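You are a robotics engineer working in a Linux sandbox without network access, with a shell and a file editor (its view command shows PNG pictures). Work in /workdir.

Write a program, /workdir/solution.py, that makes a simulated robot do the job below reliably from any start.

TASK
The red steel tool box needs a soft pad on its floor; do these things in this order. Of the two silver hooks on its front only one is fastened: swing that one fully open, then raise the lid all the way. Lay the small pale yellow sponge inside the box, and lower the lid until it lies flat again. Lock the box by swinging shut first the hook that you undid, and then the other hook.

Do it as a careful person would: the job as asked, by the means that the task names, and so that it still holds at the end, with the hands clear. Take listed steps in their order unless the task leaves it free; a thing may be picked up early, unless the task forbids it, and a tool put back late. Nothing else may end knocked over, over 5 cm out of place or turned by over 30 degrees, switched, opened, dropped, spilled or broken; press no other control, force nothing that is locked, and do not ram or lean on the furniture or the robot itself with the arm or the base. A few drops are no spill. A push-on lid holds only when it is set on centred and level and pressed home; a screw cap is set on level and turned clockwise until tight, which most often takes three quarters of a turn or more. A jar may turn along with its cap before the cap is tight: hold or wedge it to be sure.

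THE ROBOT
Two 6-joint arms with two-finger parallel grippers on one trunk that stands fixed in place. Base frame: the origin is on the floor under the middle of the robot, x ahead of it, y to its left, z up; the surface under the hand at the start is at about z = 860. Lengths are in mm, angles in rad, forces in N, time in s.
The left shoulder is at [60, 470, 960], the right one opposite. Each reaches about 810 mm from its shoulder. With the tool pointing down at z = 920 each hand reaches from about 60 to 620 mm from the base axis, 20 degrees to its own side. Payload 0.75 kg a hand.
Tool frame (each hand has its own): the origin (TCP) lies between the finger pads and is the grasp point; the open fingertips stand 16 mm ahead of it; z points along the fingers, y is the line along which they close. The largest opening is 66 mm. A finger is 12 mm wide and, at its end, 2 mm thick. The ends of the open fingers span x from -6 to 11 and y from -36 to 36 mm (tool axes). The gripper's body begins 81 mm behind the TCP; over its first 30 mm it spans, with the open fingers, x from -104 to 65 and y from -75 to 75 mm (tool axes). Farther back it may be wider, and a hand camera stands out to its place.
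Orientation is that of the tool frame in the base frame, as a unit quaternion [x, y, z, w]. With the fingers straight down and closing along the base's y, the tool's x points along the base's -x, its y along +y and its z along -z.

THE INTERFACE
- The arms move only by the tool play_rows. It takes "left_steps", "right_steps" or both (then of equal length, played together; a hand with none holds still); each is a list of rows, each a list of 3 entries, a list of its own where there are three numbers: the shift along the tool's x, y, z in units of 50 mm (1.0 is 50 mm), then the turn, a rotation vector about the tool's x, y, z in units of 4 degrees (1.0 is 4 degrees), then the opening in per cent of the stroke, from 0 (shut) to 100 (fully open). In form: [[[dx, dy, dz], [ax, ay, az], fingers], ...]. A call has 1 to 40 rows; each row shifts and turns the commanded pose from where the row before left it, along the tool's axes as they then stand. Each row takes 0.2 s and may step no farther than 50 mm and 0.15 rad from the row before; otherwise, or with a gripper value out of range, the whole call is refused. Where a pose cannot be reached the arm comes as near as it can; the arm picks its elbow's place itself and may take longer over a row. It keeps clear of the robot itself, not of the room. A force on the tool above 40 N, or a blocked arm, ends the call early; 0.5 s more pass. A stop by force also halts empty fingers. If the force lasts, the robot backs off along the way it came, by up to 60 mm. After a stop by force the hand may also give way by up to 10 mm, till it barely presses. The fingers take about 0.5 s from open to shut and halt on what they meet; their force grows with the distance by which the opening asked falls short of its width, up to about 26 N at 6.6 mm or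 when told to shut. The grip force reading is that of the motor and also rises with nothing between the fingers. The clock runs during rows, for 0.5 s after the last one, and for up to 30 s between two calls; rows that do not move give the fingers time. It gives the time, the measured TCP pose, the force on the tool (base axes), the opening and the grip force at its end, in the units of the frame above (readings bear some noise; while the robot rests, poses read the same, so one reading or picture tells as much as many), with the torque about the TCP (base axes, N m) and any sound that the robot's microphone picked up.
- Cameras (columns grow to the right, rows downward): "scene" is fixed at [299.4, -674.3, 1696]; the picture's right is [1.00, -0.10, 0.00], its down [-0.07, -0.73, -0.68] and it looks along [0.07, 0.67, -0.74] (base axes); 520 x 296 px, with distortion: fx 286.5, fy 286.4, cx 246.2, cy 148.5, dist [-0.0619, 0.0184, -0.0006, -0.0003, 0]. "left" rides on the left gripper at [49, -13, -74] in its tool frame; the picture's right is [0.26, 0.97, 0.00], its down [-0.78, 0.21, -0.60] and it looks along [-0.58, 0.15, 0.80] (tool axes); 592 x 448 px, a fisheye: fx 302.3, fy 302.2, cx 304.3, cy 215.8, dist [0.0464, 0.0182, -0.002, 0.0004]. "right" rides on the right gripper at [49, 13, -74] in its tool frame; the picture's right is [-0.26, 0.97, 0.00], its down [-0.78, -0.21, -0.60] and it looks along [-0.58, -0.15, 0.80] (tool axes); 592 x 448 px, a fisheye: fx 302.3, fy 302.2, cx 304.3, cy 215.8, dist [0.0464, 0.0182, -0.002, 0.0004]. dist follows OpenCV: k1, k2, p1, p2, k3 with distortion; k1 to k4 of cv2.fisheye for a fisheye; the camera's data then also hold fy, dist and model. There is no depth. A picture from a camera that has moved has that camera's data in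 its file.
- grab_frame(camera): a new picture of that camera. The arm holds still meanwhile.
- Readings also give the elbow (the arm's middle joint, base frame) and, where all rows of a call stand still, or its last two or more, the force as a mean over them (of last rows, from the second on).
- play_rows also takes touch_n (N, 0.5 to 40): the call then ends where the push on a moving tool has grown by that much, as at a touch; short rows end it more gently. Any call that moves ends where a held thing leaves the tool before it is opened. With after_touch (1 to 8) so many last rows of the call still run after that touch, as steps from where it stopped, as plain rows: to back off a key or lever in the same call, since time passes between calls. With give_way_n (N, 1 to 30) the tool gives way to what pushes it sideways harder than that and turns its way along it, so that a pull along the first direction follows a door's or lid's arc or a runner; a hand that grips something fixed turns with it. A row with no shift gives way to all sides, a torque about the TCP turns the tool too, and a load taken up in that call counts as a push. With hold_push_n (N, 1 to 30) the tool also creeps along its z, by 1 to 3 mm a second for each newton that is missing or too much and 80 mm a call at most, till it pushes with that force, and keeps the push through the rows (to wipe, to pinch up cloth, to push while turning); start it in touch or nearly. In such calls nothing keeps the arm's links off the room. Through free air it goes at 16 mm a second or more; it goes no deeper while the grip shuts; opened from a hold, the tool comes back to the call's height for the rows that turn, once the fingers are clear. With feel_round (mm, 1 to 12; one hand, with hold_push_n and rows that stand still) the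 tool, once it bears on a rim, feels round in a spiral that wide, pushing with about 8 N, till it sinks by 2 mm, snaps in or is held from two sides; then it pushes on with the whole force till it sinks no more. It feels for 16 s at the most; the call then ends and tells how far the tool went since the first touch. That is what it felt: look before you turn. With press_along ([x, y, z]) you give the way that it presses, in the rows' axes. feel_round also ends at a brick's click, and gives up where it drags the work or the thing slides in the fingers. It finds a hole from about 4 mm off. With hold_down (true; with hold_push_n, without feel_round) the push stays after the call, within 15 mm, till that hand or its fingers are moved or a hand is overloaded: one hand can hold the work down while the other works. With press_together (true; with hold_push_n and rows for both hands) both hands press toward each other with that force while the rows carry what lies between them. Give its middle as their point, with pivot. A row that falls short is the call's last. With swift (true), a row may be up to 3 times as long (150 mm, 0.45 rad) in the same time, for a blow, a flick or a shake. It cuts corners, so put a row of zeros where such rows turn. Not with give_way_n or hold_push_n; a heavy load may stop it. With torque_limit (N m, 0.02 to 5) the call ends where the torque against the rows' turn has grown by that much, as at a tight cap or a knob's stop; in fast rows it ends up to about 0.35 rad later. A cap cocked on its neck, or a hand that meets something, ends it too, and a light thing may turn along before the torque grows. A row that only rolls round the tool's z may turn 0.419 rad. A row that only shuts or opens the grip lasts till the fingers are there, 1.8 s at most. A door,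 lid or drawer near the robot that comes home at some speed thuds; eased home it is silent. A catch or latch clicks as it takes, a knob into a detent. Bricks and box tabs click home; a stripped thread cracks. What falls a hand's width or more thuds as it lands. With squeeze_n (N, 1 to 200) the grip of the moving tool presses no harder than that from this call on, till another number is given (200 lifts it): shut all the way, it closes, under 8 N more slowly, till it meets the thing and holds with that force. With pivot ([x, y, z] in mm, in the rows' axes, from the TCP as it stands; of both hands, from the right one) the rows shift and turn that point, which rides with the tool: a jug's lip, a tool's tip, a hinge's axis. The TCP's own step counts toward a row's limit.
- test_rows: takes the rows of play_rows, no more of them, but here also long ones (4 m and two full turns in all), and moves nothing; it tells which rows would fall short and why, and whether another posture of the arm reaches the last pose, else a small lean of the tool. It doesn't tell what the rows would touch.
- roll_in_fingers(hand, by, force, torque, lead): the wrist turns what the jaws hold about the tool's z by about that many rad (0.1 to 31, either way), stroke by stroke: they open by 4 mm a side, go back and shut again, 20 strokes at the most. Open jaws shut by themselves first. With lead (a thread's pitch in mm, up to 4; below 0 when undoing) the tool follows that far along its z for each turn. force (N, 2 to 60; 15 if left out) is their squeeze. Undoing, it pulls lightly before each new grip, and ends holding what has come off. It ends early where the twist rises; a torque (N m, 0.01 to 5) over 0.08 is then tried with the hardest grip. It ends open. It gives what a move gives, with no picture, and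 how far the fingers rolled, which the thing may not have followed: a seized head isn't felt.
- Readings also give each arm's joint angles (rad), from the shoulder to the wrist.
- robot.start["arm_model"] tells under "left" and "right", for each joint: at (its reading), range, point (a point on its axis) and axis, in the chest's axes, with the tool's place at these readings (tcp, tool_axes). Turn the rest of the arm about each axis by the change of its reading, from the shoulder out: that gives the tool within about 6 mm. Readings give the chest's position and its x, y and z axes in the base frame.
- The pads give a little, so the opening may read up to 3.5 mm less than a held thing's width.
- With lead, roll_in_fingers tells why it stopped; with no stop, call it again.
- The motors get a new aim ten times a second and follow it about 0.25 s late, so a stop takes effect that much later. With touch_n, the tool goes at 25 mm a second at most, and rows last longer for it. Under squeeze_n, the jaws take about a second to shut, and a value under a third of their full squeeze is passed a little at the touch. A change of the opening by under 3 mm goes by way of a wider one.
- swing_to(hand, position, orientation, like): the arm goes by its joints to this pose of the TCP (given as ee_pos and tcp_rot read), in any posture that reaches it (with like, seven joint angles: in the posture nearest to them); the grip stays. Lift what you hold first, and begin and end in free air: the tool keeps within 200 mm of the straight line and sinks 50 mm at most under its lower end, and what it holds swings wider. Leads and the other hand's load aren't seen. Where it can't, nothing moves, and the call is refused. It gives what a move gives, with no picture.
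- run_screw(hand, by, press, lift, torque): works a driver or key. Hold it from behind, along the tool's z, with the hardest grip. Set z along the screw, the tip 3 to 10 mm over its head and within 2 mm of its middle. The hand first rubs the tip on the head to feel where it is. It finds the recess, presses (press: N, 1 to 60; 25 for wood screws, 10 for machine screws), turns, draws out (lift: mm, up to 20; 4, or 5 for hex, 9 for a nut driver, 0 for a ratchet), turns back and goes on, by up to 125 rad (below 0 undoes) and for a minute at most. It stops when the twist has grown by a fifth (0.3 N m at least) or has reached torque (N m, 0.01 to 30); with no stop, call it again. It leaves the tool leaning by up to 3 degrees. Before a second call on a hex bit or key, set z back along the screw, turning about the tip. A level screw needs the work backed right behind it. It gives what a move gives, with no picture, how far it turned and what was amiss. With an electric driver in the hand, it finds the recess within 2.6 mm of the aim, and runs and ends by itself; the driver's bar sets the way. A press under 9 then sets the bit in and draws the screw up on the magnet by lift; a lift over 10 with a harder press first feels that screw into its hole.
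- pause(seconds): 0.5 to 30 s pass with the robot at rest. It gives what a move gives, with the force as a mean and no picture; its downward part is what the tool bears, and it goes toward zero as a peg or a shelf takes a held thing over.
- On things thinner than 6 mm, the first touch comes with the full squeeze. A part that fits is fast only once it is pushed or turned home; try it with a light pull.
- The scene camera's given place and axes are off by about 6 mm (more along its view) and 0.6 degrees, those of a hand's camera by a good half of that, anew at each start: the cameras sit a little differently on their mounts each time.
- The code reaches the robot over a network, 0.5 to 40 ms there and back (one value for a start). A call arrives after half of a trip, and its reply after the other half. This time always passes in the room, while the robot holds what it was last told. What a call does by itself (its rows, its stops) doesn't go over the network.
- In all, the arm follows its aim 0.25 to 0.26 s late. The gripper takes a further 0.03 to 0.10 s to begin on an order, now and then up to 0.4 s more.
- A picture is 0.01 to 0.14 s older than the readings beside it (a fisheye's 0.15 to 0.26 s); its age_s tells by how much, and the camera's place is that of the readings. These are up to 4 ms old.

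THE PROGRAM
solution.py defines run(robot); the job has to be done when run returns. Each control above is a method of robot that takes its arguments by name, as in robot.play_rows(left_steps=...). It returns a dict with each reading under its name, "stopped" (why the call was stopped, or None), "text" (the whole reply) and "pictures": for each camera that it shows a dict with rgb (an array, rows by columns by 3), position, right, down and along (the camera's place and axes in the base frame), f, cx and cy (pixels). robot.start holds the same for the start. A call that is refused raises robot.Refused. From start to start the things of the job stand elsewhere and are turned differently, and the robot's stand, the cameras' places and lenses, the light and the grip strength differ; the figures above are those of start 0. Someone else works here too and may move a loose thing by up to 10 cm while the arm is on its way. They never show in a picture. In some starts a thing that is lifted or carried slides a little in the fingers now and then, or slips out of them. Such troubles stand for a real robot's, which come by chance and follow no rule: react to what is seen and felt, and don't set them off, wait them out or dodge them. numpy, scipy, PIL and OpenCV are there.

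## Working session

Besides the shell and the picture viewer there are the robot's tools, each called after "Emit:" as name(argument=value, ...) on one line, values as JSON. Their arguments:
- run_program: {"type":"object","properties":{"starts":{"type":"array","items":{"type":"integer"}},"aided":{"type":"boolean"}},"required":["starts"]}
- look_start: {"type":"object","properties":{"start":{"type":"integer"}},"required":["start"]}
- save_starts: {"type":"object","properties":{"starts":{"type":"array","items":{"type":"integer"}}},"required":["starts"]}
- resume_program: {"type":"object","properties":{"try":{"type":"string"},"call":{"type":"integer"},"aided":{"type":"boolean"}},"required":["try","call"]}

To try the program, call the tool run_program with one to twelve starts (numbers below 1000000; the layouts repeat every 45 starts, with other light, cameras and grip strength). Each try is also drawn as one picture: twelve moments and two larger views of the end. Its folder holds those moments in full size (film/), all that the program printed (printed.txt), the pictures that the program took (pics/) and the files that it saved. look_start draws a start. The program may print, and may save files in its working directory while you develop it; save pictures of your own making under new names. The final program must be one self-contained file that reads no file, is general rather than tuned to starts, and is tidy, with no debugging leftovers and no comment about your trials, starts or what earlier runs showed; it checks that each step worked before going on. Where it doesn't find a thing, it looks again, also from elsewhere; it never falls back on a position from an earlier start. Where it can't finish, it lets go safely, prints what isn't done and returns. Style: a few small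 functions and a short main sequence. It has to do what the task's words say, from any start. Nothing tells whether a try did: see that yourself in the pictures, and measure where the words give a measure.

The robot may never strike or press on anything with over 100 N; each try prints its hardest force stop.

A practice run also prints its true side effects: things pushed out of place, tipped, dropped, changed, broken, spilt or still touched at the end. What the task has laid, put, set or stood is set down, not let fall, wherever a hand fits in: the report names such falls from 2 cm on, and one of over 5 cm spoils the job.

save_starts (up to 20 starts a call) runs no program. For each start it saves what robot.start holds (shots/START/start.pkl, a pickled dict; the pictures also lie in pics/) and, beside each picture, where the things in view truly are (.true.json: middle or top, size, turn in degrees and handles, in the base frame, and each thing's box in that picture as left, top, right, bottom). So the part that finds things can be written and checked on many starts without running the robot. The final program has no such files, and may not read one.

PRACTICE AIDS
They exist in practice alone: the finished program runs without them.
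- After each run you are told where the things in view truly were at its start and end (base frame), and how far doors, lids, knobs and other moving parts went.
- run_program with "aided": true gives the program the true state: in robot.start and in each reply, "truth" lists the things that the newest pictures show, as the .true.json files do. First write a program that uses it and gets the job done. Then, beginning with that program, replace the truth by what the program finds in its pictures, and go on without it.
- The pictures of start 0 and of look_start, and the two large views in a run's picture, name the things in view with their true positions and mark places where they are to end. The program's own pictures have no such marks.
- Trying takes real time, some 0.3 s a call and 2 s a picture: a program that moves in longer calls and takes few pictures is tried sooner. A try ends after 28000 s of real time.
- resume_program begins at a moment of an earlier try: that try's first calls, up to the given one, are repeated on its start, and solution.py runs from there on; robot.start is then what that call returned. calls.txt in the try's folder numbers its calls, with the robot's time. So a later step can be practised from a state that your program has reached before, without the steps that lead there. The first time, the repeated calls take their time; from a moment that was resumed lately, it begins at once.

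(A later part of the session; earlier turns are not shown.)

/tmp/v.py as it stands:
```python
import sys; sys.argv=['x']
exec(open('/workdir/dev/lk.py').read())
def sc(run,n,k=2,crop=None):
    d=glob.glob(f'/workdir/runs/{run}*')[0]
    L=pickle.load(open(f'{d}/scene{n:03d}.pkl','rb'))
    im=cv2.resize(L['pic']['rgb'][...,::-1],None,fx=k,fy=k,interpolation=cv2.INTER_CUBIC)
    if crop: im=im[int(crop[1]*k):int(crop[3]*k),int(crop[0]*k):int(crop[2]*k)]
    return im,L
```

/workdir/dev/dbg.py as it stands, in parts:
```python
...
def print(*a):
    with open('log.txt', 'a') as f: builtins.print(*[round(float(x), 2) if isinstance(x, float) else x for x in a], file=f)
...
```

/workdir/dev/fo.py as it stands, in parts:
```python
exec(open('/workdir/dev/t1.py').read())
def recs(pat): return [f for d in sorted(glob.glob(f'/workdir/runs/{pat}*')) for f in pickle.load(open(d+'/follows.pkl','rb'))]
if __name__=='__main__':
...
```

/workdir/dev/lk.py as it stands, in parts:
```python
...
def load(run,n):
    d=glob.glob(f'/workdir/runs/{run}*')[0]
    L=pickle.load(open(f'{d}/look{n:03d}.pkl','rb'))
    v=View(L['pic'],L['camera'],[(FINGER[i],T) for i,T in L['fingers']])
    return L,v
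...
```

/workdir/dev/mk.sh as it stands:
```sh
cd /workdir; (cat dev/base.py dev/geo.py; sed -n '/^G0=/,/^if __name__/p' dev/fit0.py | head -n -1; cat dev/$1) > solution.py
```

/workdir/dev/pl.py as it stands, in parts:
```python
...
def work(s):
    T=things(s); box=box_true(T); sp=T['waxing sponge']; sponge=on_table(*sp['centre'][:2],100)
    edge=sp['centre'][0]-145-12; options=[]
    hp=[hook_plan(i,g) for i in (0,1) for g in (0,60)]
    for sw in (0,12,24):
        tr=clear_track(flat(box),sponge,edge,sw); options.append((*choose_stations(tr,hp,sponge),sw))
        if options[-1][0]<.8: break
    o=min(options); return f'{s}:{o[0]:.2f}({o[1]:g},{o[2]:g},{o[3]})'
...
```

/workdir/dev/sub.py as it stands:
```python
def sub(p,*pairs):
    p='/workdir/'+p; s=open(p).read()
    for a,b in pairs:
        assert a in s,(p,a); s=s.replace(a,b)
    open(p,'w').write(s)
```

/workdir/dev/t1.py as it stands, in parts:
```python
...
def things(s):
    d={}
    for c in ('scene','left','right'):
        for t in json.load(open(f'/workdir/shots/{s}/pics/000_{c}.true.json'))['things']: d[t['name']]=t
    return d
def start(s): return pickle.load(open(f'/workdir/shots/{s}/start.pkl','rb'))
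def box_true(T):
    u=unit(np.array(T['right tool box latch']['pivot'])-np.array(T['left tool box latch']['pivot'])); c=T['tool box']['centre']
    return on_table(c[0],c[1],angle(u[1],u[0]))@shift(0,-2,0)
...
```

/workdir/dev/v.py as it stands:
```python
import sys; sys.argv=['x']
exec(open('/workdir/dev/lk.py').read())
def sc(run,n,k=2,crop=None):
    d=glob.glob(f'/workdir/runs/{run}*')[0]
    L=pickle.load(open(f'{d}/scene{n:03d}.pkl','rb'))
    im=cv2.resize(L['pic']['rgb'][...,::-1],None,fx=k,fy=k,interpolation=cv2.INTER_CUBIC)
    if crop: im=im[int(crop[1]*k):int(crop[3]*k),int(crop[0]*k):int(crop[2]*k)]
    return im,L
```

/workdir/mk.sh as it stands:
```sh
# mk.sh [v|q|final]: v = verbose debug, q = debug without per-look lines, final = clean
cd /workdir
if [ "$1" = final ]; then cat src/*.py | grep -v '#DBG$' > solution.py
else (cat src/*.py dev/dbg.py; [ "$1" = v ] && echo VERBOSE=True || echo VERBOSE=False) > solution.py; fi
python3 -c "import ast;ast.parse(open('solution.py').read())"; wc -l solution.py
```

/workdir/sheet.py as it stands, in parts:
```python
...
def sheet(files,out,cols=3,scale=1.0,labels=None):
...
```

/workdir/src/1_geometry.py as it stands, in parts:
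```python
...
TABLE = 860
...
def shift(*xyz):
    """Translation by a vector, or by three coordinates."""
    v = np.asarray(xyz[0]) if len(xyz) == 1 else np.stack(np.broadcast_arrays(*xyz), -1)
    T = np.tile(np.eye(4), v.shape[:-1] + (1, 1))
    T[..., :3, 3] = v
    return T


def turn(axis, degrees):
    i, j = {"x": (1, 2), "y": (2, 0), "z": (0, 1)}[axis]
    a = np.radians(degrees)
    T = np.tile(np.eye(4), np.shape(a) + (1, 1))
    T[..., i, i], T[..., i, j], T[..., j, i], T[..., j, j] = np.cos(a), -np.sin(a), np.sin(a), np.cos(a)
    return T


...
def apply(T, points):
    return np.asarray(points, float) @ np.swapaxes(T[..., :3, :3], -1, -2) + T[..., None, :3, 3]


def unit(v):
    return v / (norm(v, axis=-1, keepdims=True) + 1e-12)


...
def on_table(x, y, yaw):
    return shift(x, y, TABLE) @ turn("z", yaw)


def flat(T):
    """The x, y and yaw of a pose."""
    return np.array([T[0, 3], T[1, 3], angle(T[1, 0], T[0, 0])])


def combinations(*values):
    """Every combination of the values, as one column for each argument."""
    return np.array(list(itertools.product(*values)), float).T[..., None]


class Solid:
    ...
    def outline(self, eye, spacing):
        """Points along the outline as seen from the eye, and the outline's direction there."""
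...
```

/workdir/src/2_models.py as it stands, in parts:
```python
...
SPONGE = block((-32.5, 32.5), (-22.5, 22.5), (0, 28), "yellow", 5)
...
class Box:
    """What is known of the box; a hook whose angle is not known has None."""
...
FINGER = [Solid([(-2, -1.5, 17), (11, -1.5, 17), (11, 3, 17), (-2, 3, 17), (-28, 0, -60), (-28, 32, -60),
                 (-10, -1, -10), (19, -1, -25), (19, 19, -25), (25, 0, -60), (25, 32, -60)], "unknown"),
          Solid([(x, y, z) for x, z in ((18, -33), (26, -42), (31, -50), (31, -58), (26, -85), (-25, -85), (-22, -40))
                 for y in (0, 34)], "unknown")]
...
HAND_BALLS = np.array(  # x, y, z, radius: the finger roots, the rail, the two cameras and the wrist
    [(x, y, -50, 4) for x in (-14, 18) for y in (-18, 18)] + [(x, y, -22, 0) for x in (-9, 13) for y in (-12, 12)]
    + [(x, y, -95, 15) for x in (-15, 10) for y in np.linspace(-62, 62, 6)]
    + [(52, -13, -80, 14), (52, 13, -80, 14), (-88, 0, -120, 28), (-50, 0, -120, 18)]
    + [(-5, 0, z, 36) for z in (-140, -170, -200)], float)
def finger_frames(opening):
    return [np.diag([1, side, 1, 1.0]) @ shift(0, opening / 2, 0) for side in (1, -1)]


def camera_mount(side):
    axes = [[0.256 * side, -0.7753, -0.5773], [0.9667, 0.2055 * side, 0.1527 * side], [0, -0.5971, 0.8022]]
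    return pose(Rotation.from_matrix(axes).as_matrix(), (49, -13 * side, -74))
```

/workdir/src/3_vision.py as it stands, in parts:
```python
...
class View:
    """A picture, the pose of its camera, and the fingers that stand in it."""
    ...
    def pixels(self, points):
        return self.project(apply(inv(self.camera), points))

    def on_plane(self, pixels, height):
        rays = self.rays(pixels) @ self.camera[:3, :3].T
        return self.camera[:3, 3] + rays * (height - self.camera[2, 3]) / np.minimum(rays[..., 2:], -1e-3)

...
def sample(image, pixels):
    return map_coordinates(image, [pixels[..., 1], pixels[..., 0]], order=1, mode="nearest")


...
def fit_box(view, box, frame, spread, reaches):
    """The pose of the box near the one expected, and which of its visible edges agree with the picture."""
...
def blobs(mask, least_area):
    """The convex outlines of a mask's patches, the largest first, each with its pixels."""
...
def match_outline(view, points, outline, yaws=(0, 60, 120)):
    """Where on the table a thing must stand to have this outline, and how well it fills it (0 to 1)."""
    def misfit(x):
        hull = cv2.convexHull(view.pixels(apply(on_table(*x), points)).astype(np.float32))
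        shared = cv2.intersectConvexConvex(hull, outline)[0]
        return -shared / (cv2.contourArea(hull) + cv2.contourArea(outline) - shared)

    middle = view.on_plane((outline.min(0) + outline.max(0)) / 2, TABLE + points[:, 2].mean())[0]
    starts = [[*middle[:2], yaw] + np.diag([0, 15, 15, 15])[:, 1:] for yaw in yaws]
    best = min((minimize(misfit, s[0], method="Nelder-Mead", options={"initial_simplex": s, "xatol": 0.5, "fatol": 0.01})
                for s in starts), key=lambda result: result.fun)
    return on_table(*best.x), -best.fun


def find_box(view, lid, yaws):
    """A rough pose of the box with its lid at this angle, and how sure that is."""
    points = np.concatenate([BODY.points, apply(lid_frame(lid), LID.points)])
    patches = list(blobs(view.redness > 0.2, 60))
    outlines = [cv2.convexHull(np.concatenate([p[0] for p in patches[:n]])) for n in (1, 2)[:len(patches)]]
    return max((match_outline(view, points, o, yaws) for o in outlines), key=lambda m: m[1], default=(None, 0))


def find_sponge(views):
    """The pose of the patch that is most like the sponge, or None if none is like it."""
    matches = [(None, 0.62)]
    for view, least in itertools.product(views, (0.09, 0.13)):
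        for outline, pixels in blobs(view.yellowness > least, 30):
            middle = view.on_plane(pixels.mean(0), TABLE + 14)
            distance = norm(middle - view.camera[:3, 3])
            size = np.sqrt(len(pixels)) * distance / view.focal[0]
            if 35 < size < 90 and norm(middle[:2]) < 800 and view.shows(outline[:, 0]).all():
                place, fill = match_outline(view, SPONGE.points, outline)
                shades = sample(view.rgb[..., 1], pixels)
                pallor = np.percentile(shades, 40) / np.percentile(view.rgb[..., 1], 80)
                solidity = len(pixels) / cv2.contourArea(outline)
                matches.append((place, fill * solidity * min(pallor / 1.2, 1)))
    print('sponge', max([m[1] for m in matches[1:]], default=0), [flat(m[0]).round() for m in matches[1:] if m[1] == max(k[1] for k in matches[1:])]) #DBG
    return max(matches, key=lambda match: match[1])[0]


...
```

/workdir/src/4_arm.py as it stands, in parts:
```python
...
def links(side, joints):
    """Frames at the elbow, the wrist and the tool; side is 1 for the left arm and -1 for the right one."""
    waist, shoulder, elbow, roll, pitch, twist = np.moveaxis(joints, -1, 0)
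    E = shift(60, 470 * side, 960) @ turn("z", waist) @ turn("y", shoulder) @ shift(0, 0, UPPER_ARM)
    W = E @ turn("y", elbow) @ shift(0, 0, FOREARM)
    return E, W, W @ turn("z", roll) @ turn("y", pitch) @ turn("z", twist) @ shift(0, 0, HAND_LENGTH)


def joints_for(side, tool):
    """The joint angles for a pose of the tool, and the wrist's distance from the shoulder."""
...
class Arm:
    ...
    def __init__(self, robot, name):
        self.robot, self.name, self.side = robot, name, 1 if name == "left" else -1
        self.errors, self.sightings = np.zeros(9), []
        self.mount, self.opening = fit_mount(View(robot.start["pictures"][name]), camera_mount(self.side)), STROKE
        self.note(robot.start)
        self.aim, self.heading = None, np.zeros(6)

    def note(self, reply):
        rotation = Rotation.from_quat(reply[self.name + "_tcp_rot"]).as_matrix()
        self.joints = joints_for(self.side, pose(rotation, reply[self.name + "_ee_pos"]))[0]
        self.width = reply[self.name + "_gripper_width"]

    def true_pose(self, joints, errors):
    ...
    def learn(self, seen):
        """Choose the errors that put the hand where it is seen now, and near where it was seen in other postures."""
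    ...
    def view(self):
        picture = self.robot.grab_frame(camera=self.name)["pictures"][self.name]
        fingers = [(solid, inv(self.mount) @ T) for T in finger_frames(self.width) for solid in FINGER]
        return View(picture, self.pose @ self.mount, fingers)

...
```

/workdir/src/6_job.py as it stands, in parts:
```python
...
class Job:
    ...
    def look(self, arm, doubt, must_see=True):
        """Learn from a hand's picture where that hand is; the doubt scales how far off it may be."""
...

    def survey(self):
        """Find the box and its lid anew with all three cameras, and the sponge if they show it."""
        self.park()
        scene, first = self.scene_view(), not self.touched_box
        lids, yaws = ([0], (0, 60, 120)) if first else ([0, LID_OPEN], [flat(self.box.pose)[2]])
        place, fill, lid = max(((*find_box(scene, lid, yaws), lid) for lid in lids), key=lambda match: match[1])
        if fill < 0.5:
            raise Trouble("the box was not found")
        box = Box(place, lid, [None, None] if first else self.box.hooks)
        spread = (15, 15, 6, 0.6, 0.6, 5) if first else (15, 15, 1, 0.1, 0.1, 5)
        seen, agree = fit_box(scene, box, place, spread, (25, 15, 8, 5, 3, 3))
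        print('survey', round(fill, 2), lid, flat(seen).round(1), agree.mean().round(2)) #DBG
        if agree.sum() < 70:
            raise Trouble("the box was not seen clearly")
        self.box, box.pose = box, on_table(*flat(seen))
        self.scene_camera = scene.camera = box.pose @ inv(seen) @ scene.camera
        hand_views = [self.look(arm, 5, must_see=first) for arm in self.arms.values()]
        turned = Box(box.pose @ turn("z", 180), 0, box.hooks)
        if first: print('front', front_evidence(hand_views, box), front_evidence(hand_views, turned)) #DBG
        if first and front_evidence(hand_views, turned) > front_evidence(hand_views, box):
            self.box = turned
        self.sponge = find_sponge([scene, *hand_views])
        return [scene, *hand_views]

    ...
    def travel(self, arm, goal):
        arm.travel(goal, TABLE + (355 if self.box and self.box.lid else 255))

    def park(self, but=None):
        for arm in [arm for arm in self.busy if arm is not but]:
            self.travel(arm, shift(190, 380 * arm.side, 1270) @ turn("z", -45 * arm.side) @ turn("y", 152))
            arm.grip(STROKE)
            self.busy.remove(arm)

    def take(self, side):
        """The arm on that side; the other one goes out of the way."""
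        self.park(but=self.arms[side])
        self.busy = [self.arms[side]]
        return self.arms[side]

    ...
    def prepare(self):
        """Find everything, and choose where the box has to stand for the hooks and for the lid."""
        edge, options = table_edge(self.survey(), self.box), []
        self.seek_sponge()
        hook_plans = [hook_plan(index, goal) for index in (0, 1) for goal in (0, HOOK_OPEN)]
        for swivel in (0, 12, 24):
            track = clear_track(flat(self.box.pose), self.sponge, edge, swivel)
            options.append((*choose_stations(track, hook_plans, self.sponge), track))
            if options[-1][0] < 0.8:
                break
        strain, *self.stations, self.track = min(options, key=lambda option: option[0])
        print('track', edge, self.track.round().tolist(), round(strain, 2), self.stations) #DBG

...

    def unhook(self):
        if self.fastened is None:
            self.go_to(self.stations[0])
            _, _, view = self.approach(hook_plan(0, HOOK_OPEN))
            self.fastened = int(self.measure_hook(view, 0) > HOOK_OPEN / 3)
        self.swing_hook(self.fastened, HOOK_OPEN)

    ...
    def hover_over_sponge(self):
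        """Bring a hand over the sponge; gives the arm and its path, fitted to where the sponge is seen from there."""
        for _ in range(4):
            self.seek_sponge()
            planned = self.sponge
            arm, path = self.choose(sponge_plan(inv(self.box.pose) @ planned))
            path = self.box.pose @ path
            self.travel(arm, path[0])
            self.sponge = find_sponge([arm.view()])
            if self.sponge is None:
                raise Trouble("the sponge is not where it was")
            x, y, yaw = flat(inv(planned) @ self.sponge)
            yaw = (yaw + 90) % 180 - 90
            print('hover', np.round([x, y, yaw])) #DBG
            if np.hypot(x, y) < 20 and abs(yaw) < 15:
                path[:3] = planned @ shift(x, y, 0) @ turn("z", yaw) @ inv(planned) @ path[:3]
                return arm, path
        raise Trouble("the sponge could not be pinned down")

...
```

View /workdir/runs/020_start57/film.png

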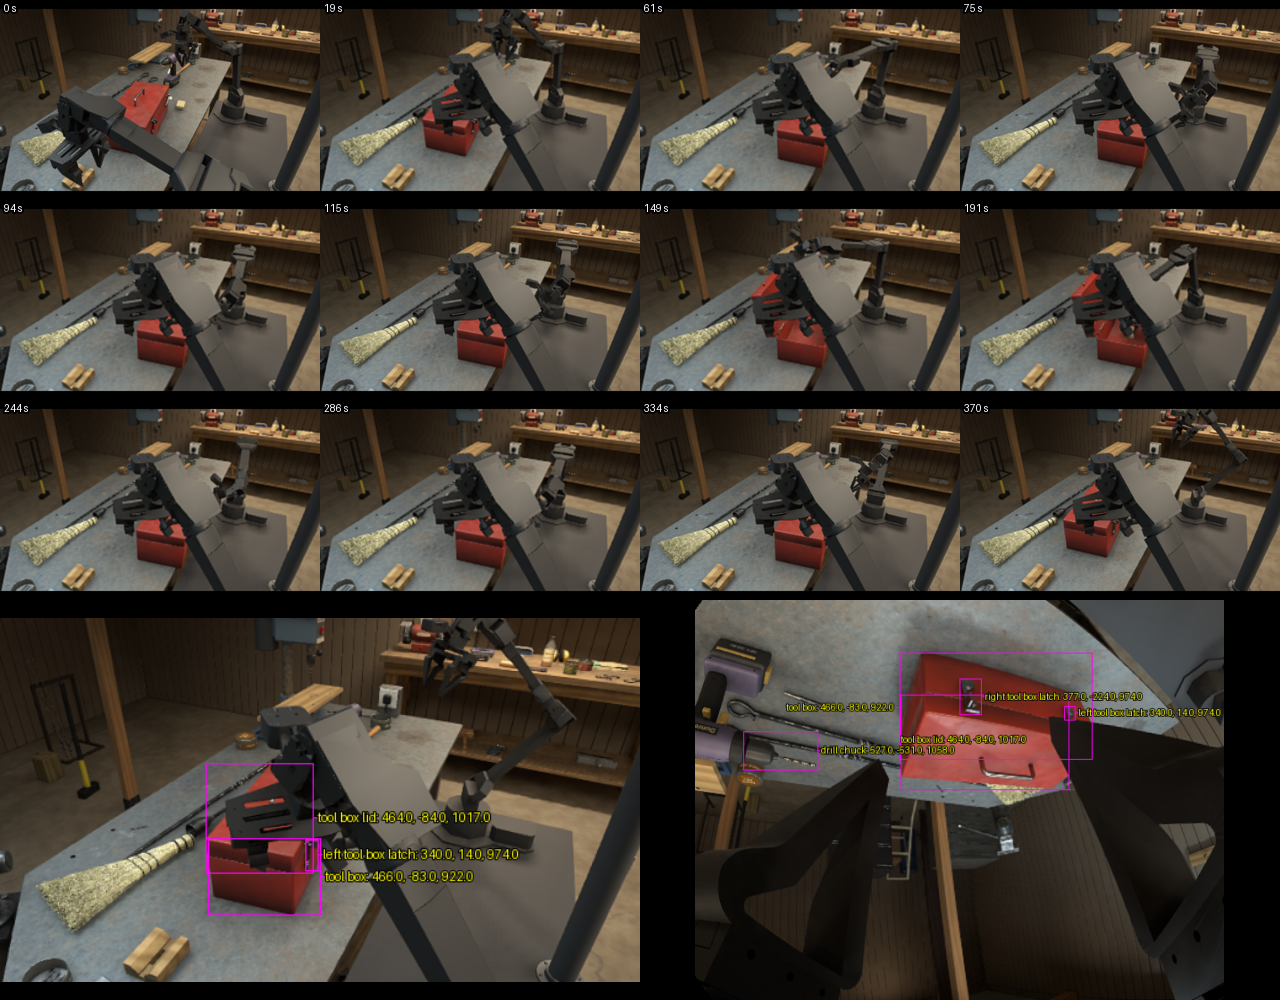

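```bash
cd /workdir; cat > /tmp/w.py <<'E'
exec(open('/workdir/dev/v.py').read())
for s in range(50):
    p=start(s)['pictures']['scene']; T=things(s)
    print(s,np.round(p['position']).astype(int).tolist(),round(T['tool box']['centre'][1]),end=' | ')
print()
for d in sorted(glob.glob('runs/020*')):
    print(d[-2:],np.round(json.load(open(d+'/pics/000_scene.json'))['position']).astype(int).tolist(),end=' | ')
E
python3 /tmp/w.py; echo; grep -A14 '== lay' runs/020_start93/log.txt | cut -c1-110; ls runs/020_start93/pics | grep png | tr '\n' ' '
```

```text
0 [299, -674, 1696] -103 | 1 [929, -226, 1796] -96 | 2 [81, -930, 1922] 111 | 3 [526, -797, 1567] 94 | 4 [199, -794, 2080] 133 | 5 [152, -551, 1790] 104 | 6 [318, 978, 1740] 130 | 7 [925, -282, 1798] -53 | 8 [229, -655, 1737] 124 | 9 [682, 646, 1777] -40 | 10 [1176, -290, 1580] 58 | 11 [1434, -271, 1862] -14 | 12 [322, -715, 1643] -86 | 13 [488, -671, 1732] 151 | 14 [-100, 600, 1632] 82 | 15 [1012, -794, 1900] 83 | 16 [1140, -118, 1629] -92 | 17 [980, -572, 1582] -58 | 18 [-251, -834, 1851] 59 | 19 [-198, -384, 1707] -104 | 20 [413, 819, 1639] -95 | 21 [-178, 507, 1676] 96 | 22 [1023, -513, 1624] 16 | 23 [937, 2, 1805] 120 | 24 [820, -626, 1694] -54 | 25 [928, -21, 1835] 162 | 26 [909, 160, 1836] 14 | 27 [92, 862, 2072] -80 | 28 [-90, -783, 1970] 85 | 29 [534, -766, 1618] 134 | 30 [872, -585, 1619] 124 | 31 [-98, -720, 2047] 68 | 32 [126, -520, 1829] 122 | 33 [318, 1098, 2190] 95 | 34 [1027, -280, 1808] -9 | 35 [-40, 442, 1808] 76 | 36 [888, -71, 1808] 37 | 37 [77, 511, 1829] 116 | 38 [-18, -924, 1874] 107 | 39 [24, -640, 1648] 116 | 40 [987, -280, 1724] 128 | 41 [979, -125, 1846] -10 | 42 [316, -1064, 1816] 131 | 43 [1054, 109, 1714] -59 | 44 [82, -576, 1734] 100 | 45 [-73, -292, 1858] -103 | 46 [1023, -122, 1738] -96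 | 47 [-234, 736, 1956] 111 | 48 [168, -504, 1859] 94 | 49 [-56, 481, 1769] 133 | 
50 [-12, -963, 1836] | 51 [186, -830, 2045] | 52 [1010, -48, 1779] | 53 [218, -782, 2089] | 57 [-13, 752, 1586] | 59 [-39, -691, 2070] | 92 [350, -995, 1908] | 93 [-107, 386, 1792] | 
== lay the sponge in the box
plan -1 0.65 558.0 [-0.58  0.06 -0.81] [-0.58  0.06 -0.81]
sponge 0.65 [array([ 413., -215.,  114.])]
hover [-13.   7.  13.]
width 61.7
Setback, trying to lay the sponge in the box: the fingers missed the sponge
survey 0.98 105 [362.3  88.9 -73. ] 0.71
  look11 l 331/390 [-2.1  2.3 -3.2] [0.4 0.2 0. ]
  look12 r 337/386 [-1.5  1.8 -6.7] [ 0.  -0.2 -0.1]
sponge 0.93 [array([ 405., -229.,  -81.])]
== lay the sponge in the box
plan -1 0.64 555.0 [-0.58  0.08 -0.81] [-0.58  0.08 -0.81]
sponge 0.76 [array([ 412., -222.,  107.])]
hover [-5.  7.  8.]
width 39.7
carried 39.3 [-1.4 -0.5 -1.3]
laid 3725
== lower the lid
plan 1 0.02 505.0 [ 0.    0.87 -0.5 ] [ 0.    0.87 -0.5 ]
  scene8 364/538 [-0.3 -0.  -0. ] 
  look13 l 66/69 [-0.7 -0.8  2.1] [ 0.1 -0.7  0.1]
  look14 l 43/47 [-0.1 -0.2 -0.2] [-0.  -0.1  0. ]
   off [ 0.  -0.9 -2.6]
  look15 l 43/47 [-0.  -0.1 -0. ] [ 0.  0. -0.]
   off [ 0.6 -0.4 -2.8]
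000_left.png 000_right.png 000_scene.png 006_scene.png 007_left.png 008_right.png 011_scene.png 012_left.png 016_left.png 025_scene.png 028_scene.png 029_left.png 032_scene.png 033_left.png 037_left.png 054_scene.png 055_left.png 058_scene.png 059_left.png 062_left.png 069_left.png 072_left.png 076_scene.png 077_left.png 082_right.png 090_scene.png 091_left.png 092_right.png 096_right.png 105_right.png 110_scene.png 111_left.png 114_left.png 116_left.png 118_left.png 124_left.png 128_left.png 132_scene.png 133_left.png 135_scene.png 136_left.png 139_left.png 154_scene.png 155_left.png 160_scene.png 161_right.png 164_right.png 178_scene.png 179_right.png 182_scene.png 183_left.png 186_left.png 194_scene.png 
```

```bash
cd /workdir; cat > /tmp/w.py <<'E'
exec(open('/workdir/dev/v.py').read())
def pic(run,name,k=2,crop=(170,40,430,260),gain=1):
    d=glob.glob(f'/workdir/runs/{run}*')[0]
    im=cv2.imread(f'{d}/pics/{name}.png')
    im=np.clip(im*gain,0,255).astype(np.uint8)
    J=json.load(open(f'{d}/pics/{name}.json')); J['rgb']=cv2.imread(f'{d}/pics/{name}.png')[...,::-1]
    v=View(J)
    im=cv2.resize(im,None,fx=k,fy=k,interpolation=cv2.INTER_CUBIC)
    for least,c in ((0.09,(0,255,0)),(0.13,(255,0,255))):
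        for o,p in blobs(v.yellowness>least,300):
            cv2.polylines(im,[((o+.5)*k).astype(np.int32)],True,c,1)
    return im[crop[1]*k:crop[3]*k,crop[0]*k:crop[2]*k]
def hover(run):
    d=glob.glob(f'/workdir/runs/{run}*')[0]
    import os
    pk=[pickle.load(open(f,'rb'))['pic']['rgb'] for f in glob.glob(d+'/look*.pkl')]
    out=[]
    for f in sorted(glob.glob(d+'/pics/*right.png'))[1:]:
        im=cv2.imread(f)[...,::-1]
        if not any((im==p).all() for p in pk): out.append(os.path.basename(f)[:-4])
    return out
if __name__=='__main__':
  names=[('020_start93','082_right'),('020_start93','096_right')]+[(r,hover(r)[0]) for r in ('020_start50','020_start53','020_start51','018_start3')]
  sheet([pic(*n) for n in names],'/tmp/a.png',3,1,[' '.join(n) for n in names])
E
python3 /tmp/w.py
```

```text
(no output)
```

View /tmp/a.png

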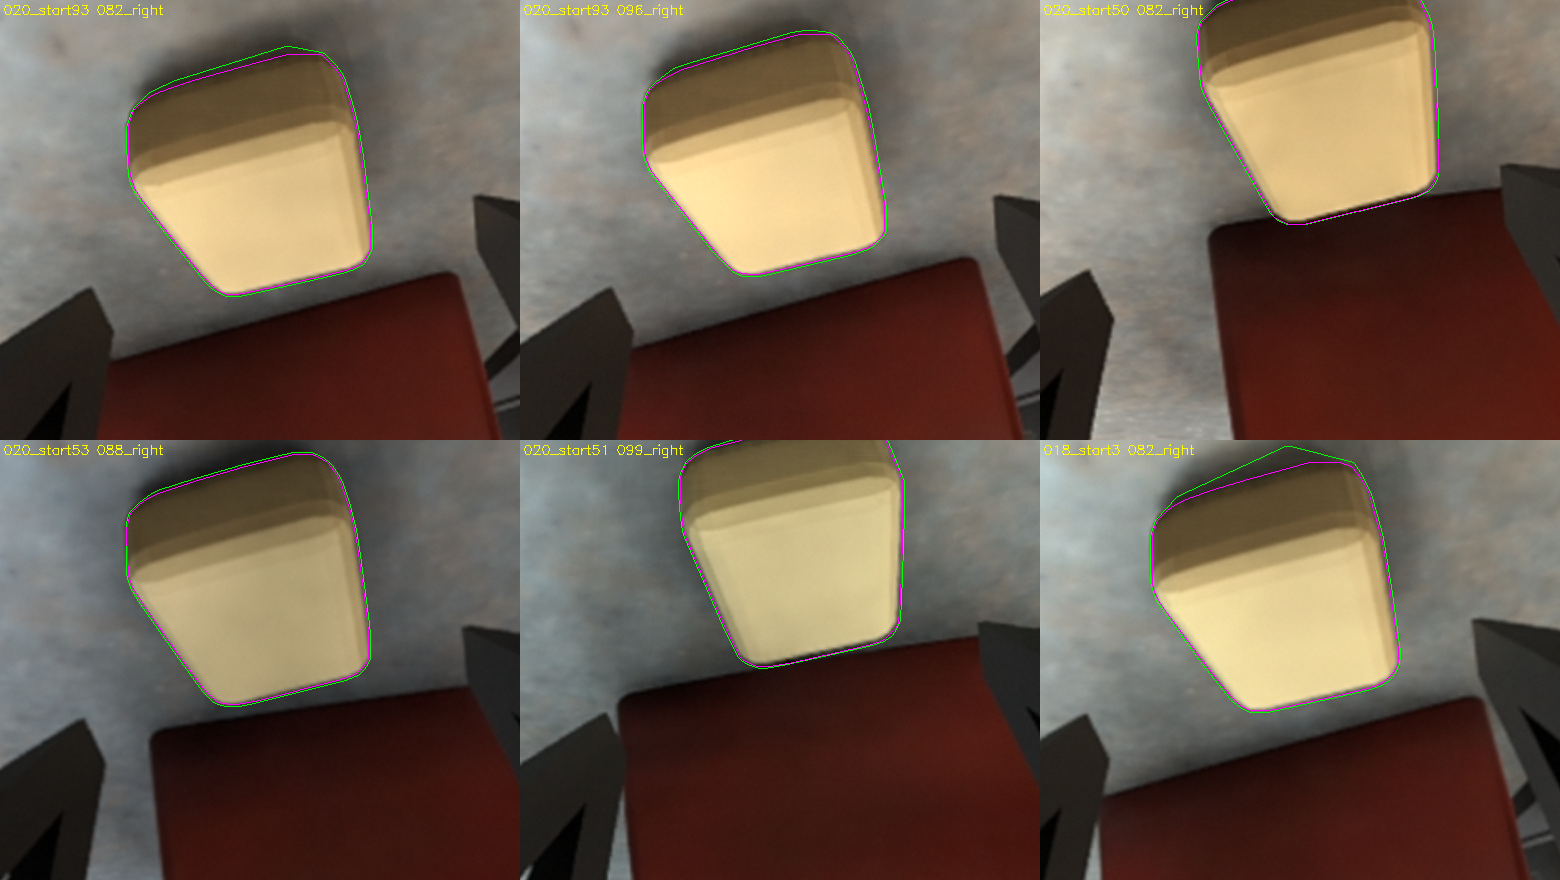

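```bash
cd /workdir; cat > dev/hov.py <<'E'
exec(open('/workdir/dev/v.py').read())
import os
def hovers():
    for d in sorted(glob.glob('/workdir/runs/01[78]*')+glob.glob('/workdir/runs/02*')):
        if not os.path.exists(d+'/follows.pkl'): continue
        Ls=[pickle.load(open(f,'rb')) for f in sorted(glob.glob(d+'/look*.pkl'))]
        F=pickle.load(open(d+'/follows.pkl','rb'))
        for f in sorted(glob.glob(d+'/pics/*right.png')+glob.glob(d+'/pics/*left.png'))[2:]:
            J=json.load(open(f[:-3]+'json'))
            if not 930<J['position'][2]<1040: continue
            im=cv2.imread(f)[...,::-1]
            if any((im==L['pic']['rgb']).all() for L in Ls): continue
            name=f.split('_')[-1][:-4]; side=1 if name=='left' else -1
            mount=[L['mount'] for L in Ls if L['name']==name][0]
            k=min((k for k in F if k['side']==side),key=lambda k:norm((links(side,k['got'])[2]@camera_mount(side))[:3,3]-J['position']))
            P=shift(k['errors'][6:])@links(side,k['got']+k['errors'][:6])[2]
            J['rgb']=im
            v=View(J,P@mount,[(s,inv(mount)@T) for T in finger_frames(66) for s in FINGER])
            n=int(d.split('start')[1]); c=things(n%45)['waxing sponge']['centre']
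            if norm(P[:2,3]-c[:2])>90: continue
            nxt=F[[id(x) for x in F].index(id(k))+1]
            yield d.split('/')[-1]+' '+os.path.basename(f)[:3],v,P,np.array(c),nxt
E
cat > /tmp/w.py <<'E'
exec(open('/workdir/dev/hov.py').read())
def fit4(view,outline,x0):
    def misfit(x):
        hull = cv2.convexHull(view.pixels(apply(shift(0,0,x[3])@on_table(*x[:3]), SPONGE.points)).astype(np.float32))
        shared = cv2.intersectConvexConvex(hull, outline)[0]
        return -shared / (cv2.contourArea(hull) + cv2.contourArea(outline) - shared)
    s=np.r_[x0,0]+np.diag([0,8,8,8,8])[:,1:]
    r=minimize(misfit,s[0],method='Nelder-Mead',options={'initial_simplex':s,'xatol':0.2,'fatol':0.002})
    return r.x,-r.fun
for name,v,P,c,nxt in hovers():
    o,px=max(((o,p) for o,p in blobs(v.yellowness>0.13,300) if norm(v.on_plane(p.mean(0),874)-c)<50),key=lambda b:len(b[1]))
    pl,fill=match_outline(v,SPONGE.points,o); x=flat(pl); x4,f4=fit4(v,o,x)
    pallor=np.percentile(sample(v.rgb[...,1],px),40)/np.percentile(v.rgb[...,1],80)
    print(name,(x[:2]-c[:2]).round(),round(x[2]%180),round(fill,2),'| free',(x4[:2]-c[:2]).round(),round(x4[2]%180),'z',round(x4[3],1),round(f4,2),'pal',round(pallor,2),'lean',round(np.degrees(np.arccos(-P[2,2]))),'F',nxt['force'])
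E
python3 /tmp/w.py
```

```text
017_start11 125 [3. 6.] 99 0.94 | free [3. 3.] 100 z 3.5 0.95 pal 1.11 lean 36 F [2.0, -0.3, 7.5]
017_start34 163 [-4. 13.] 110 0.84 | free [-4. -1.] 100 z 13.3 0.95 pal 1.05 lean 36 F [5.7, -5.7, 12.9]
017_start39 182 [-8. 10.] 101 0.94 | free [-9. 14.] 101 z 6.2 0.95 pal 1.28 lean 24 F [-10.1, 18.7, 0.7]
017_start9 126 [-16.   8.] 99 0.93 | free [-16.   3.] 99 z 5.4 0.94 pal 1.05 lean 36 F [3.4, -1.8, 5.4]
018_start10 119 [ -1. -12.] 100 0.95 | free [ -1. -14.] 100 z 2.0 0.96 pal 0.96 lean 36 F [2.5, 0.1, 5.6]
018_start24 135 [-23.   5.] 101 0.89 | free [-22.   0.] 100 z 9.1 0.96 pal 1.12 lean 24 F [3.3, -0.7, 7.1]
018_start29 101 [-10.   5.] 107 0.88 | free [-10.  -4.] 101 z 9.6 0.95 pal 1.03 lean 36 F [2.6, 0.0, 7.3]
018_start3 082 [ 1. 15.] 108 0.86 | free [1. 5.] 100 z 11.4 0.95 pal 0.97 lean 36 F [4.1, -1.6, 8.0]
018_start41 124 [-15.   8.] 99 0.9 | free [-14.   2.] 100 z 8.5 0.95 pal 1.14 lean 24 F [3.9, 0.1, 6.5]
020_start50 082 [ 8. -8.] 99 0.95 | free [  8. -10.] 99 z 2.1 0.95 pal 0.94 lean 36 F [0.7, -1.2, 5.8]
020_start51 099 [-14.   4.] 100 0.95 | free [-13.   2.] 100 z 2.3 0.96 pal 1.15 lean 36 F [-9.1, -8.9, 3.3]
020_start52 117 [16.  2.] 105 0.9 | free [15. -3.] 100 z 8.8 0.95 pal 1.33 lean 24 F [1.0, -1.1, 6.8]
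020_start53 088 [-18.  12.] 108 0.86 | free [-18.   2.] 100 z 10.6 0.96 pal 1.04 lean 36 F [2.1, 0.4, 6.1]
020_start57 087 [-5.  5.] 99 0.84 | free [-5.  4.] 100 z 12.1 0.96 pal 1.24 lean 12 F [0.0, -0.3, 6.0]
020_start59 099 [-2. -0.] 100 0.95 | free [-3. -2.] 100 z 1.2 0.95 pal 1.06 lean 36 F [1.8, -0.9, 5.8]
020_start92 087 [-7. -2.] 100 0.94 | free [-7. -4.] 100 z 3.3 0.94 pal 1.01 lean 36 F [1.4, -2.0, 6.3]
020_start93 082 [13.  5.] 114 0.79 | free [ 13. -11.] 101 z 15.8 0.96 pal 1.0 lean 36 F [9.5, -5.3, 16.8]
020_start93 096 [12. -2.] 107 0.88 | free [ 11. -12.] 100 z 9.4 0.95 pal 1.06 lean 36 F [2.2, -0.7, 4.7]
```

```bash
cd /workdir; grep -h '^survey' runs/020*/log.txt runs/01[78]*/log.txt | cut -d' ' -f2,3 | tr '\n' '|'; grep '^survey' runs/020_start57/log.txt; cat > /tmp/w.py <<'E'
exec(open('/workdir/dev/v.py').read())
cams=[(s,np.array(start(s)['pictures']['scene']['position'])) for s in range(50)]
cams+=[(int(d[-2:]),np.array(json.load(open(d+'/pics/000_scene.json'))['position'])) for d in sorted(glob.glob('runs/020*'))]
def balls(side,T):
    j,_=joints_for(side,T); E,W,Tl=links(side,j); S=np.array([60,470*side,960])
    b=[(*p,45) for p in np.linspace(S,E[:3,3],8)]+[(*p,42) for p in np.linspace(E[:3,3],W[:3,3],8)]
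    b+=[(*apply(Tl,[q[:3]])[0],q[3]+12) for q in HAND_BALLS]
    return np.array(b),j
def occl(c,box,B):
    P=apply(box,combinations(range(-200,201,40),range(-100,101,50),(0,80,167))[...,0].T)
    r=unit(P-c); d=B[:,:3]-c; t=r@d.T
    return (np.sqrt(np.maximum((d**2).sum(1)-t**2,0))<B[:,3]).any(1).mean()
C=[(190,380,1270,-45,152),(330,600,1230,20,175),(260,680,1230,45,175),(60,730,1230,90,175),(330,470,1150,0,175),(150,240,1200,-70,170)]
for c in C: print(c,balls(1,shift(*c[:3])@turn('z',c[3])@turn('y',c[4]))[1].round())
for s,cam in cams:
    box=box_true(things(s%45)); side=int(np.sign(cam[1])); near=shift(-120,0,0)@box
    row=[[occl(cam,b,balls(side,shift(x,y*side,z)@turn('z',yaw*side)@turn('y',p))[0]) for b in (box,near)] for x,y,z,yaw,p in C]
    if max(row[0])>0.1: print(s,cam.round(),*[f'{a:.1f}/{b:.1f}' for a,b in row])
E
python3 /tmp/w.py
```

```text
0.95 0|0.98 0|0.99 0|0.96 0|0.58 0|0.97 0|0.98 0|0.97 0|0.98 105|0.96 0|0.99 0|0.98 0|0.83 0|0.87 0|0.99 0|0.97 0|0.98 0|0.97 0|0.96 0|0.97 0|survey 0.58 0 [464.6 -84.   98.9] 0.53
(190, 380, 1270, -45, 152) [-20. -28.  72. -12. 110.  18.]
(330, 600, 1230, 20, 175) [ 26.   6.  51.  -1. 118.   6.]
(260, 680, 1230, 45, 175) [ 46.   4.  53.  -0. 118.   1.]
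(60, 730, 1230, 90, 175) [ 90.  -2.  59.  -0. 118.   0.]
(330, 470, 1150, 0, 175) [  0.  -7.  80.   0. 101.   0.]
(150, 240, 1200, -70, 170) [-68. -10.  73.  -0. 107.   1.]
2 [  81. -930. 1922.] 0.1/0.5 0.0/0.0 0.0/0.0 0.0/0.0 0.1/0.1 0.0/0.2
5 [ 152. -551. 1790.] 0.0/0.1 0.0/0.0 0.0/0.0 0.0/0.0 0.0/0.0 0.0/0.1
14 [-100.  600. 1632.] 0.8/0.6 0.0/0.0 0.0/0.0 0.0/0.0 0.1/0.1 0.6/0.8
18 [-251. -834. 1851.] 0.6/0.4 0.0/0.0 0.0/0.0 0.0/0.0 0.1/0.0 0.7/0.7
21 [-178.  507. 1676.] 0.3/0.1 0.0/0.0 0.0/0.0 0.0/0.0 0.0/0.0 0.9/0.6
27 [  92.  862. 2072.] 0.0/0.2 0.0/0.0 0.0/0.0 0.0/0.0 0.0/0.0 0.0/0.2
28 [ -90. -783. 1970.] 0.3/0.4 0.0/0.0 0.0/0.0 0.0/0.0 0.0/0.0 0.1/0.5
31 [ -98. -720. 2047.] 0.1/0.2 0.0/0.0 0.0/0.0 0.0/0.0 0.0/0.0 0.0/0.4
35 [ -40.  442. 1808.] 0.2/0.1 0.0/0.0 0.0/0.0 0.0/0.0 0.0/0.0 0.3/0.6
37 [  77.  511. 1829.] 0.1/0.3 0.0/0.0 0.0/0.0 0.0/0.0 0.0/0.0 0.0/0.3
38 [ -18. -924. 1874.] 0.4/0.8 0.0/0.0 0.0/0.0 0.0/0.0 0.2/0.1 0.0/0.3
39 [  24. -640. 1648.] 0.9/0.8 0.0/0.0 0.0/0.0 0.0/0.0 0.0/0.0 0.2/0.6
44 [  82. -576. 1734.] 0.2/0.3 0.0/0.0 0.0/0.0 0.0/0.0 0.0/0.0 0.0/0.3
47 [-234.  736. 1956.] 0.6/0.5 0.0/0.1 0.0/0.0 0.0/0.0 0.2/0.2 0.3/0.7
49 [ -56.  481. 1769.] 0.4/0.3 0.0/0.0 0.0/0.0 0.0/0.0 0.0/0.0 0.3/0.7
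50 [ -12. -963. 1836.] 0.4/0.8 0.1/0.1 0.0/0.0 0.0/0.0 0.3/0.2 0.1/0.3
57 [ -13.  752. 1586.] 0.8/0.9 0.2/0.2 0.1/0.1 0.0/0.0 0.4/0.3 0.2/0.5
59 [ -39. -691. 2070.] 0.1/0.1 0.0/0.0 0.0/0.0 0.0/0.0 0.0/0.0 0.0/0.3
```

```bash
cd /workdir; cp -r src bak/src_020; python3 - <<'E'
exec(open('dev/sub.py').read())
sub('src/3_vision.py',
('''    """Where on the table a thing must stand to have this outline, and how well it fills it (0 to 1)."""
    def misfit(x):
        hull = cv2.convexHull(view.pixels(apply(on_table(*x), points)).astype(np.float32))
        shared = cv2.intersectConvexConvex(hull, outline)[0]
        return -shared / (cv2.contourArea(hull) + cv2.contourArea(outline) - shared)

    middle = view.on_plane((outline.min(0) + outline.max(0)) / 2, TABLE + points[:, 2].mean())[0]
    starts = [[*middle[:2], yaw] + np.diag([0, 15, 15, 15])[:, 1:] for yaw in yaws]
    best = min((minimize(misfit, s[0], method="Nelder-Mead", options={"initial_simplex": s, "xatol": 0.5, "fatol": 0.01})
                for s in starts), key=lambda result: result.fun)
    return on_table(*best.x), -best.fun
''','''    """The pose, at about the table's height, in which a thing has this outline, and how well it fills it (0 to 1)."""
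    def place(x):
        return shift(0, 0, x[3]) @ on_table(*x[:3])

    def fill(x):
        hull = cv2.convexHull(view.pixels(apply(place(x), points)).astype(np.float32))
        shared = cv2.intersectConvexConvex(hull, outline)[0]
        return shared / (cv2.contourArea(hull) + cv2.contourArea(outline) - shared)

    def search(yaw):
        simplex = [*middle[:2], yaw, 0] + np.diag([0, 15, 15, 15, 10])[:, 1:]
        options = {"initial_simplex": simplex, "xatol": 0.5, "fatol": 0.01}
        return minimize(lambda x: (x[3] / 80) ** 2 - fill(x), simplex[0], method="Nelder-Mead", options=options).x

    middle = view.on_plane((outline.min(0) + outline.max(0)) / 2, TABLE + points[:, 2].mean())[0]
    best = max(map(search, yaws), key=fill)
    return place(best), fill(best)
'''),
("[flat(m[0]).round() for m in matches[1:]","[(flat(m[0]).round(), round(m[0][2,3]-TABLE)) for m in matches[1:]"))
sub('src/4_arm.py',
('''        self.aim, self.heading = None, np.zeros(6)

''','''        self.aim, self.heading = None, np.zeros(6)
        self.lookout = self.rest = shift(190, 380 * self.side, 1270) @ turn("z", -45 * self.side) @ turn("y", 152)
        x, y, _ = robot.start["pictures"]["scene"]["position"]
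        if x < 200 and y * self.side > 0:  # the scene camera looks over this arm's shoulder
            self.rest = shift(260, 690 * self.side, 1240) @ turn("z", 48 * self.side) @ turn("y", 170)

'''))
sub('src/6_job.py',
('''            self.travel(arm, shift(190, 380 * arm.side, 1270) @ turn("z", -45 * arm.side) @ turn("y", 152))
''','''            self.travel(arm, arm.rest)
'''),
('''    def survey(self):''','''    def overview(self, arm, must_see):
        if arm.rest is not arm.lookout:
            self.travel(self.take(arm.side), arm.lookout)
        return self.look(arm, 5, must_see)

    def survey(self):'''),
("[self.look(arm, 5, must_see=first) for arm","[self.overview(arm, must_see=first) for arm"),
('''        box = Box(place, lid,''','''        box = Box(on_table(*flat(place)), lid,'''),
("fit_box(scene, box, place, spread,","fit_box(scene, box, box.pose, spread,"),
('''            x, y, yaw = flat(inv(planned) @ self.sponge)
            yaw = (yaw + 90) % 180 - 90
            print('hover', np.round([x, y, yaw])) #DBG
            if np.hypot(x, y) < 20 and abs(yaw) < 15:
                path[:3] = planned @ shift(x, y, 0) @ turn("z", yaw) @ inv(planned) @ path[:3]
''','''            arm.learn(shift(0, 0, TABLE - self.sponge[2, 3]) @ arm.pose)  # its size tells how high the hand is
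            x, y, yaw = flat(inv(planned) @ self.sponge)
            yaw = (yaw + 90) % 180 - 90
            print('hover', np.round([x, y, yaw, self.sponge[2, 3] - TABLE])) #DBG
            if np.hypot(x, y) < 20 and abs(yaw) < 15:
                path[:3] = planned @ shift(x, y, 0) @ turn("z", yaw) @ inv(planned) @ path[:3]
'''),
("            planned = self.sponge\n","            planned = on_table(*flat(self.sponge))\n"),
('''        self.stations, self.track''','''        self.stations, self.track''') if False else ("    def unhook(self):","    def unhook(self):"),
)
E
cat > /tmp/w.py <<'E'
exec(open('/workdir/dev/hov.py').read())
import io,contextlib,time
def q(f,*a):
    b=io.StringIO()
    with contextlib.redirect_stdout(b): r=f(*a)
    return r,b.getvalue()
for name,v,P,c,nxt in hovers():
    r,t=q(find_sponge,[v]); print(name[4:], t.split()[1][:4], round(flat(r)[2]%180), round(r[2,3]-860),end=' | ')
print()
for s in range(50):
    S=start(s); T=things(s); v=View(S['pictures']['scene']); t0=time.time()
    r,t=q(find_sponge,[v]+[View(S['pictures'][k]) for k in ('left','right')]); c=T['waxing sponge']['centre']
    b,f=find_box(v,0,(0,60,120)); e=flat(inv(box_true(T))@b)
    print(s, t.split()[1][:4], None if r is None else (round(norm(r[:2,3]-c[:2])),round(flat(r)[2]%180),round(r[2,3]-860)), 'box',round(f,2),round(norm(e[:2])),round((e[2]+90)%180-90),round(b[2,3]-860),end=' | ')
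E
python3 /tmp/w.py
```

```text
start11 125 0.86 99 3 | start34 163 0.81 100 11 | start39 182 0.93 101 7 | start9 126 0.81 99 4 | start10 119 0.75 100 1 | start24 135 0.88 100 9 | start29 101 0.80 101 7 | start3 082 0.76 101 9 | start41 124 0.88 99 5 | start50 082 0.73 100 2 | start51 099 0.89 100 2 | start52 117 0.93 101 6 | start53 088 0.81 101 9 | start57 087 0.94 100 12 | start59 099 0.82 100 0 | start92 087 0.77 100 3 | start93 082 0.78 101 13 | start93 096 0.82 100 8 | 
0 0.88 (21, 93, 11) box 0.98 2 0 5 | 1 0.90 (10, 92, 11) box 0.98 17 0 6 | 2 0.91 (18, 99, -3) box 0.91 20 1 -2 | 3 0.93 (26, 98, 9) box 0.97 8 0 6 | 4 0.88 (19, 98, -2) box 0.97 16 -1 -4 | 5 0.90 (14, 102, 11) box 0.99 14 -1 -2 | 6 0.89 (11, 103, 0) box 0.98 8 0 2 | 7 0.94 (5, 101, 12) box 0.98 9 1 5 | 8 0.92 (19, 104, -3) box 0.99 15 0 2 | 9 0.72 (36, 8, -11) box 0.99 13 0 -1 | 10 0.94 (10, 100, 6) box 0.98 10 1 5 | 11 0.91 (23, 101, 14) box 0.96 15 0 5 | 12 0.88 (10, 102, 7) box 0.99 7 0 -2 | 13 0.92 (40, 101, -4) box 0.99 9 0 0 | 14 0.91 (32, 99, -1) box 0.92 9 1 -1 | 15 0.91 (32, 105, 15) box 0.98 4 1 7 | 16 0.94 (7, 98, 7) box 0.98 5 0 6 | 17 0.93 (9, 103, 0) box 0.99 9 0 1 | 18 0.94 (15, 100, 0) box 0.95 17 -1 0 | 19 0.91 (22, 102, 10) box 0.97 6 0 4 | 20 0.91 (8, 98, 10) box 0.97 15 -1 4 | 21 0.91 (22, 99, 13) box 0.97 13 0 5 | 22 0.93 (6, 102, 0) box 0.98 4 1 1 | 23 0.92 (5, 99, 6) box 0.99 11 1 3 | 24 0.85 (15, 95, 16) box 0.98 22 1 0 | 25 0.88 (2, 98, 7) box 0.99 8 1 3 | 26 0.93 (26, 101, 7) box 0.97 17 0 7 | 27 0.88 (9, 95, 12) box 0.97 11 0 4 | 28 0.86 (18, 97, 9) box 0.99 10 0 2 | 29 0.91 (56, 102, -4) box 0.98 8 -1 4 | 30 0.88 (13, 95, 6) box 0.99 6 1 1 | 31 0.68 (17, 28, -3) box 0.98 11 1 2 | 32 0.93 (8, 103, 0) box 0.98 16 0 3 | 33 0.91 (39, 100, 7) box 0.96 22 0 4 | 34 0.85 (5, 102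, 5) box 0.99 7 1 4 | 35 0.94 (8, 99, 6) box 0.97 14 1 1 | 36 0.92 (20, 103, 3) box 0.98 10 0 5 | 37 0.91 (21, 98, 15) box 0.98 11 0 -1 | 38 0.92 (14, 101, 3) box 0.85 52 0 -1 | 39 0.92 (10, 101, -2) box 0.97 12 1 5 | 40 0.89 (11, 103, 5) box 0.99 9 1 3 | 41 0.91 (19, 101, 9) box 0.98 11 0 6 | 42 0.87 (25, 98, -3) box 0.93 9 0 -2 | 43 0.93 (2, 99, 11) box 0.98 3 0 5 | 44 0.90 (12, 102, 13) box 0.97 15 0 0 | 45 0.90 (5, 95, 11) box 0.93 14 0 1 | 46 0.93 (23, 95, 11) box 0.99 6 1 4 | 47 0.92 (14, 99, 4) box 0.86 60 2 -1 | 48 0.93 (21, 100, 6) box 0.99 12 0 -1 | 49 0.89 (20, 99, -1) box 0.97 15 1 0 | 
```

```bash
cd /workdir; diff -r bak/src_020 src | grep -c '^[<>]'; grep -n 'lookout\|\.rest' src/*.py | cut -c1-150; bash mk.sh v
```

```text
46
src/4_arm.py:63:        self.lookout = self.rest = shift(190, 380 * self.side, 1270) @ turn("z", -45 * self.side) @ turn("y", 152)
src/4_arm.py:66:            self.rest = shift(260, 690 * self.side, 1240) @ turn("z", 48 * self.side) @ turn("y", 170)
src/6_job.py:39:        if arm.rest is not arm.lookout:
src/6_job.py:40:            self.travel(self.take(arm.side), arm.lookout)
src/6_job.py:91:            self.travel(arm, arm.rest)
1168 solution.py
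```

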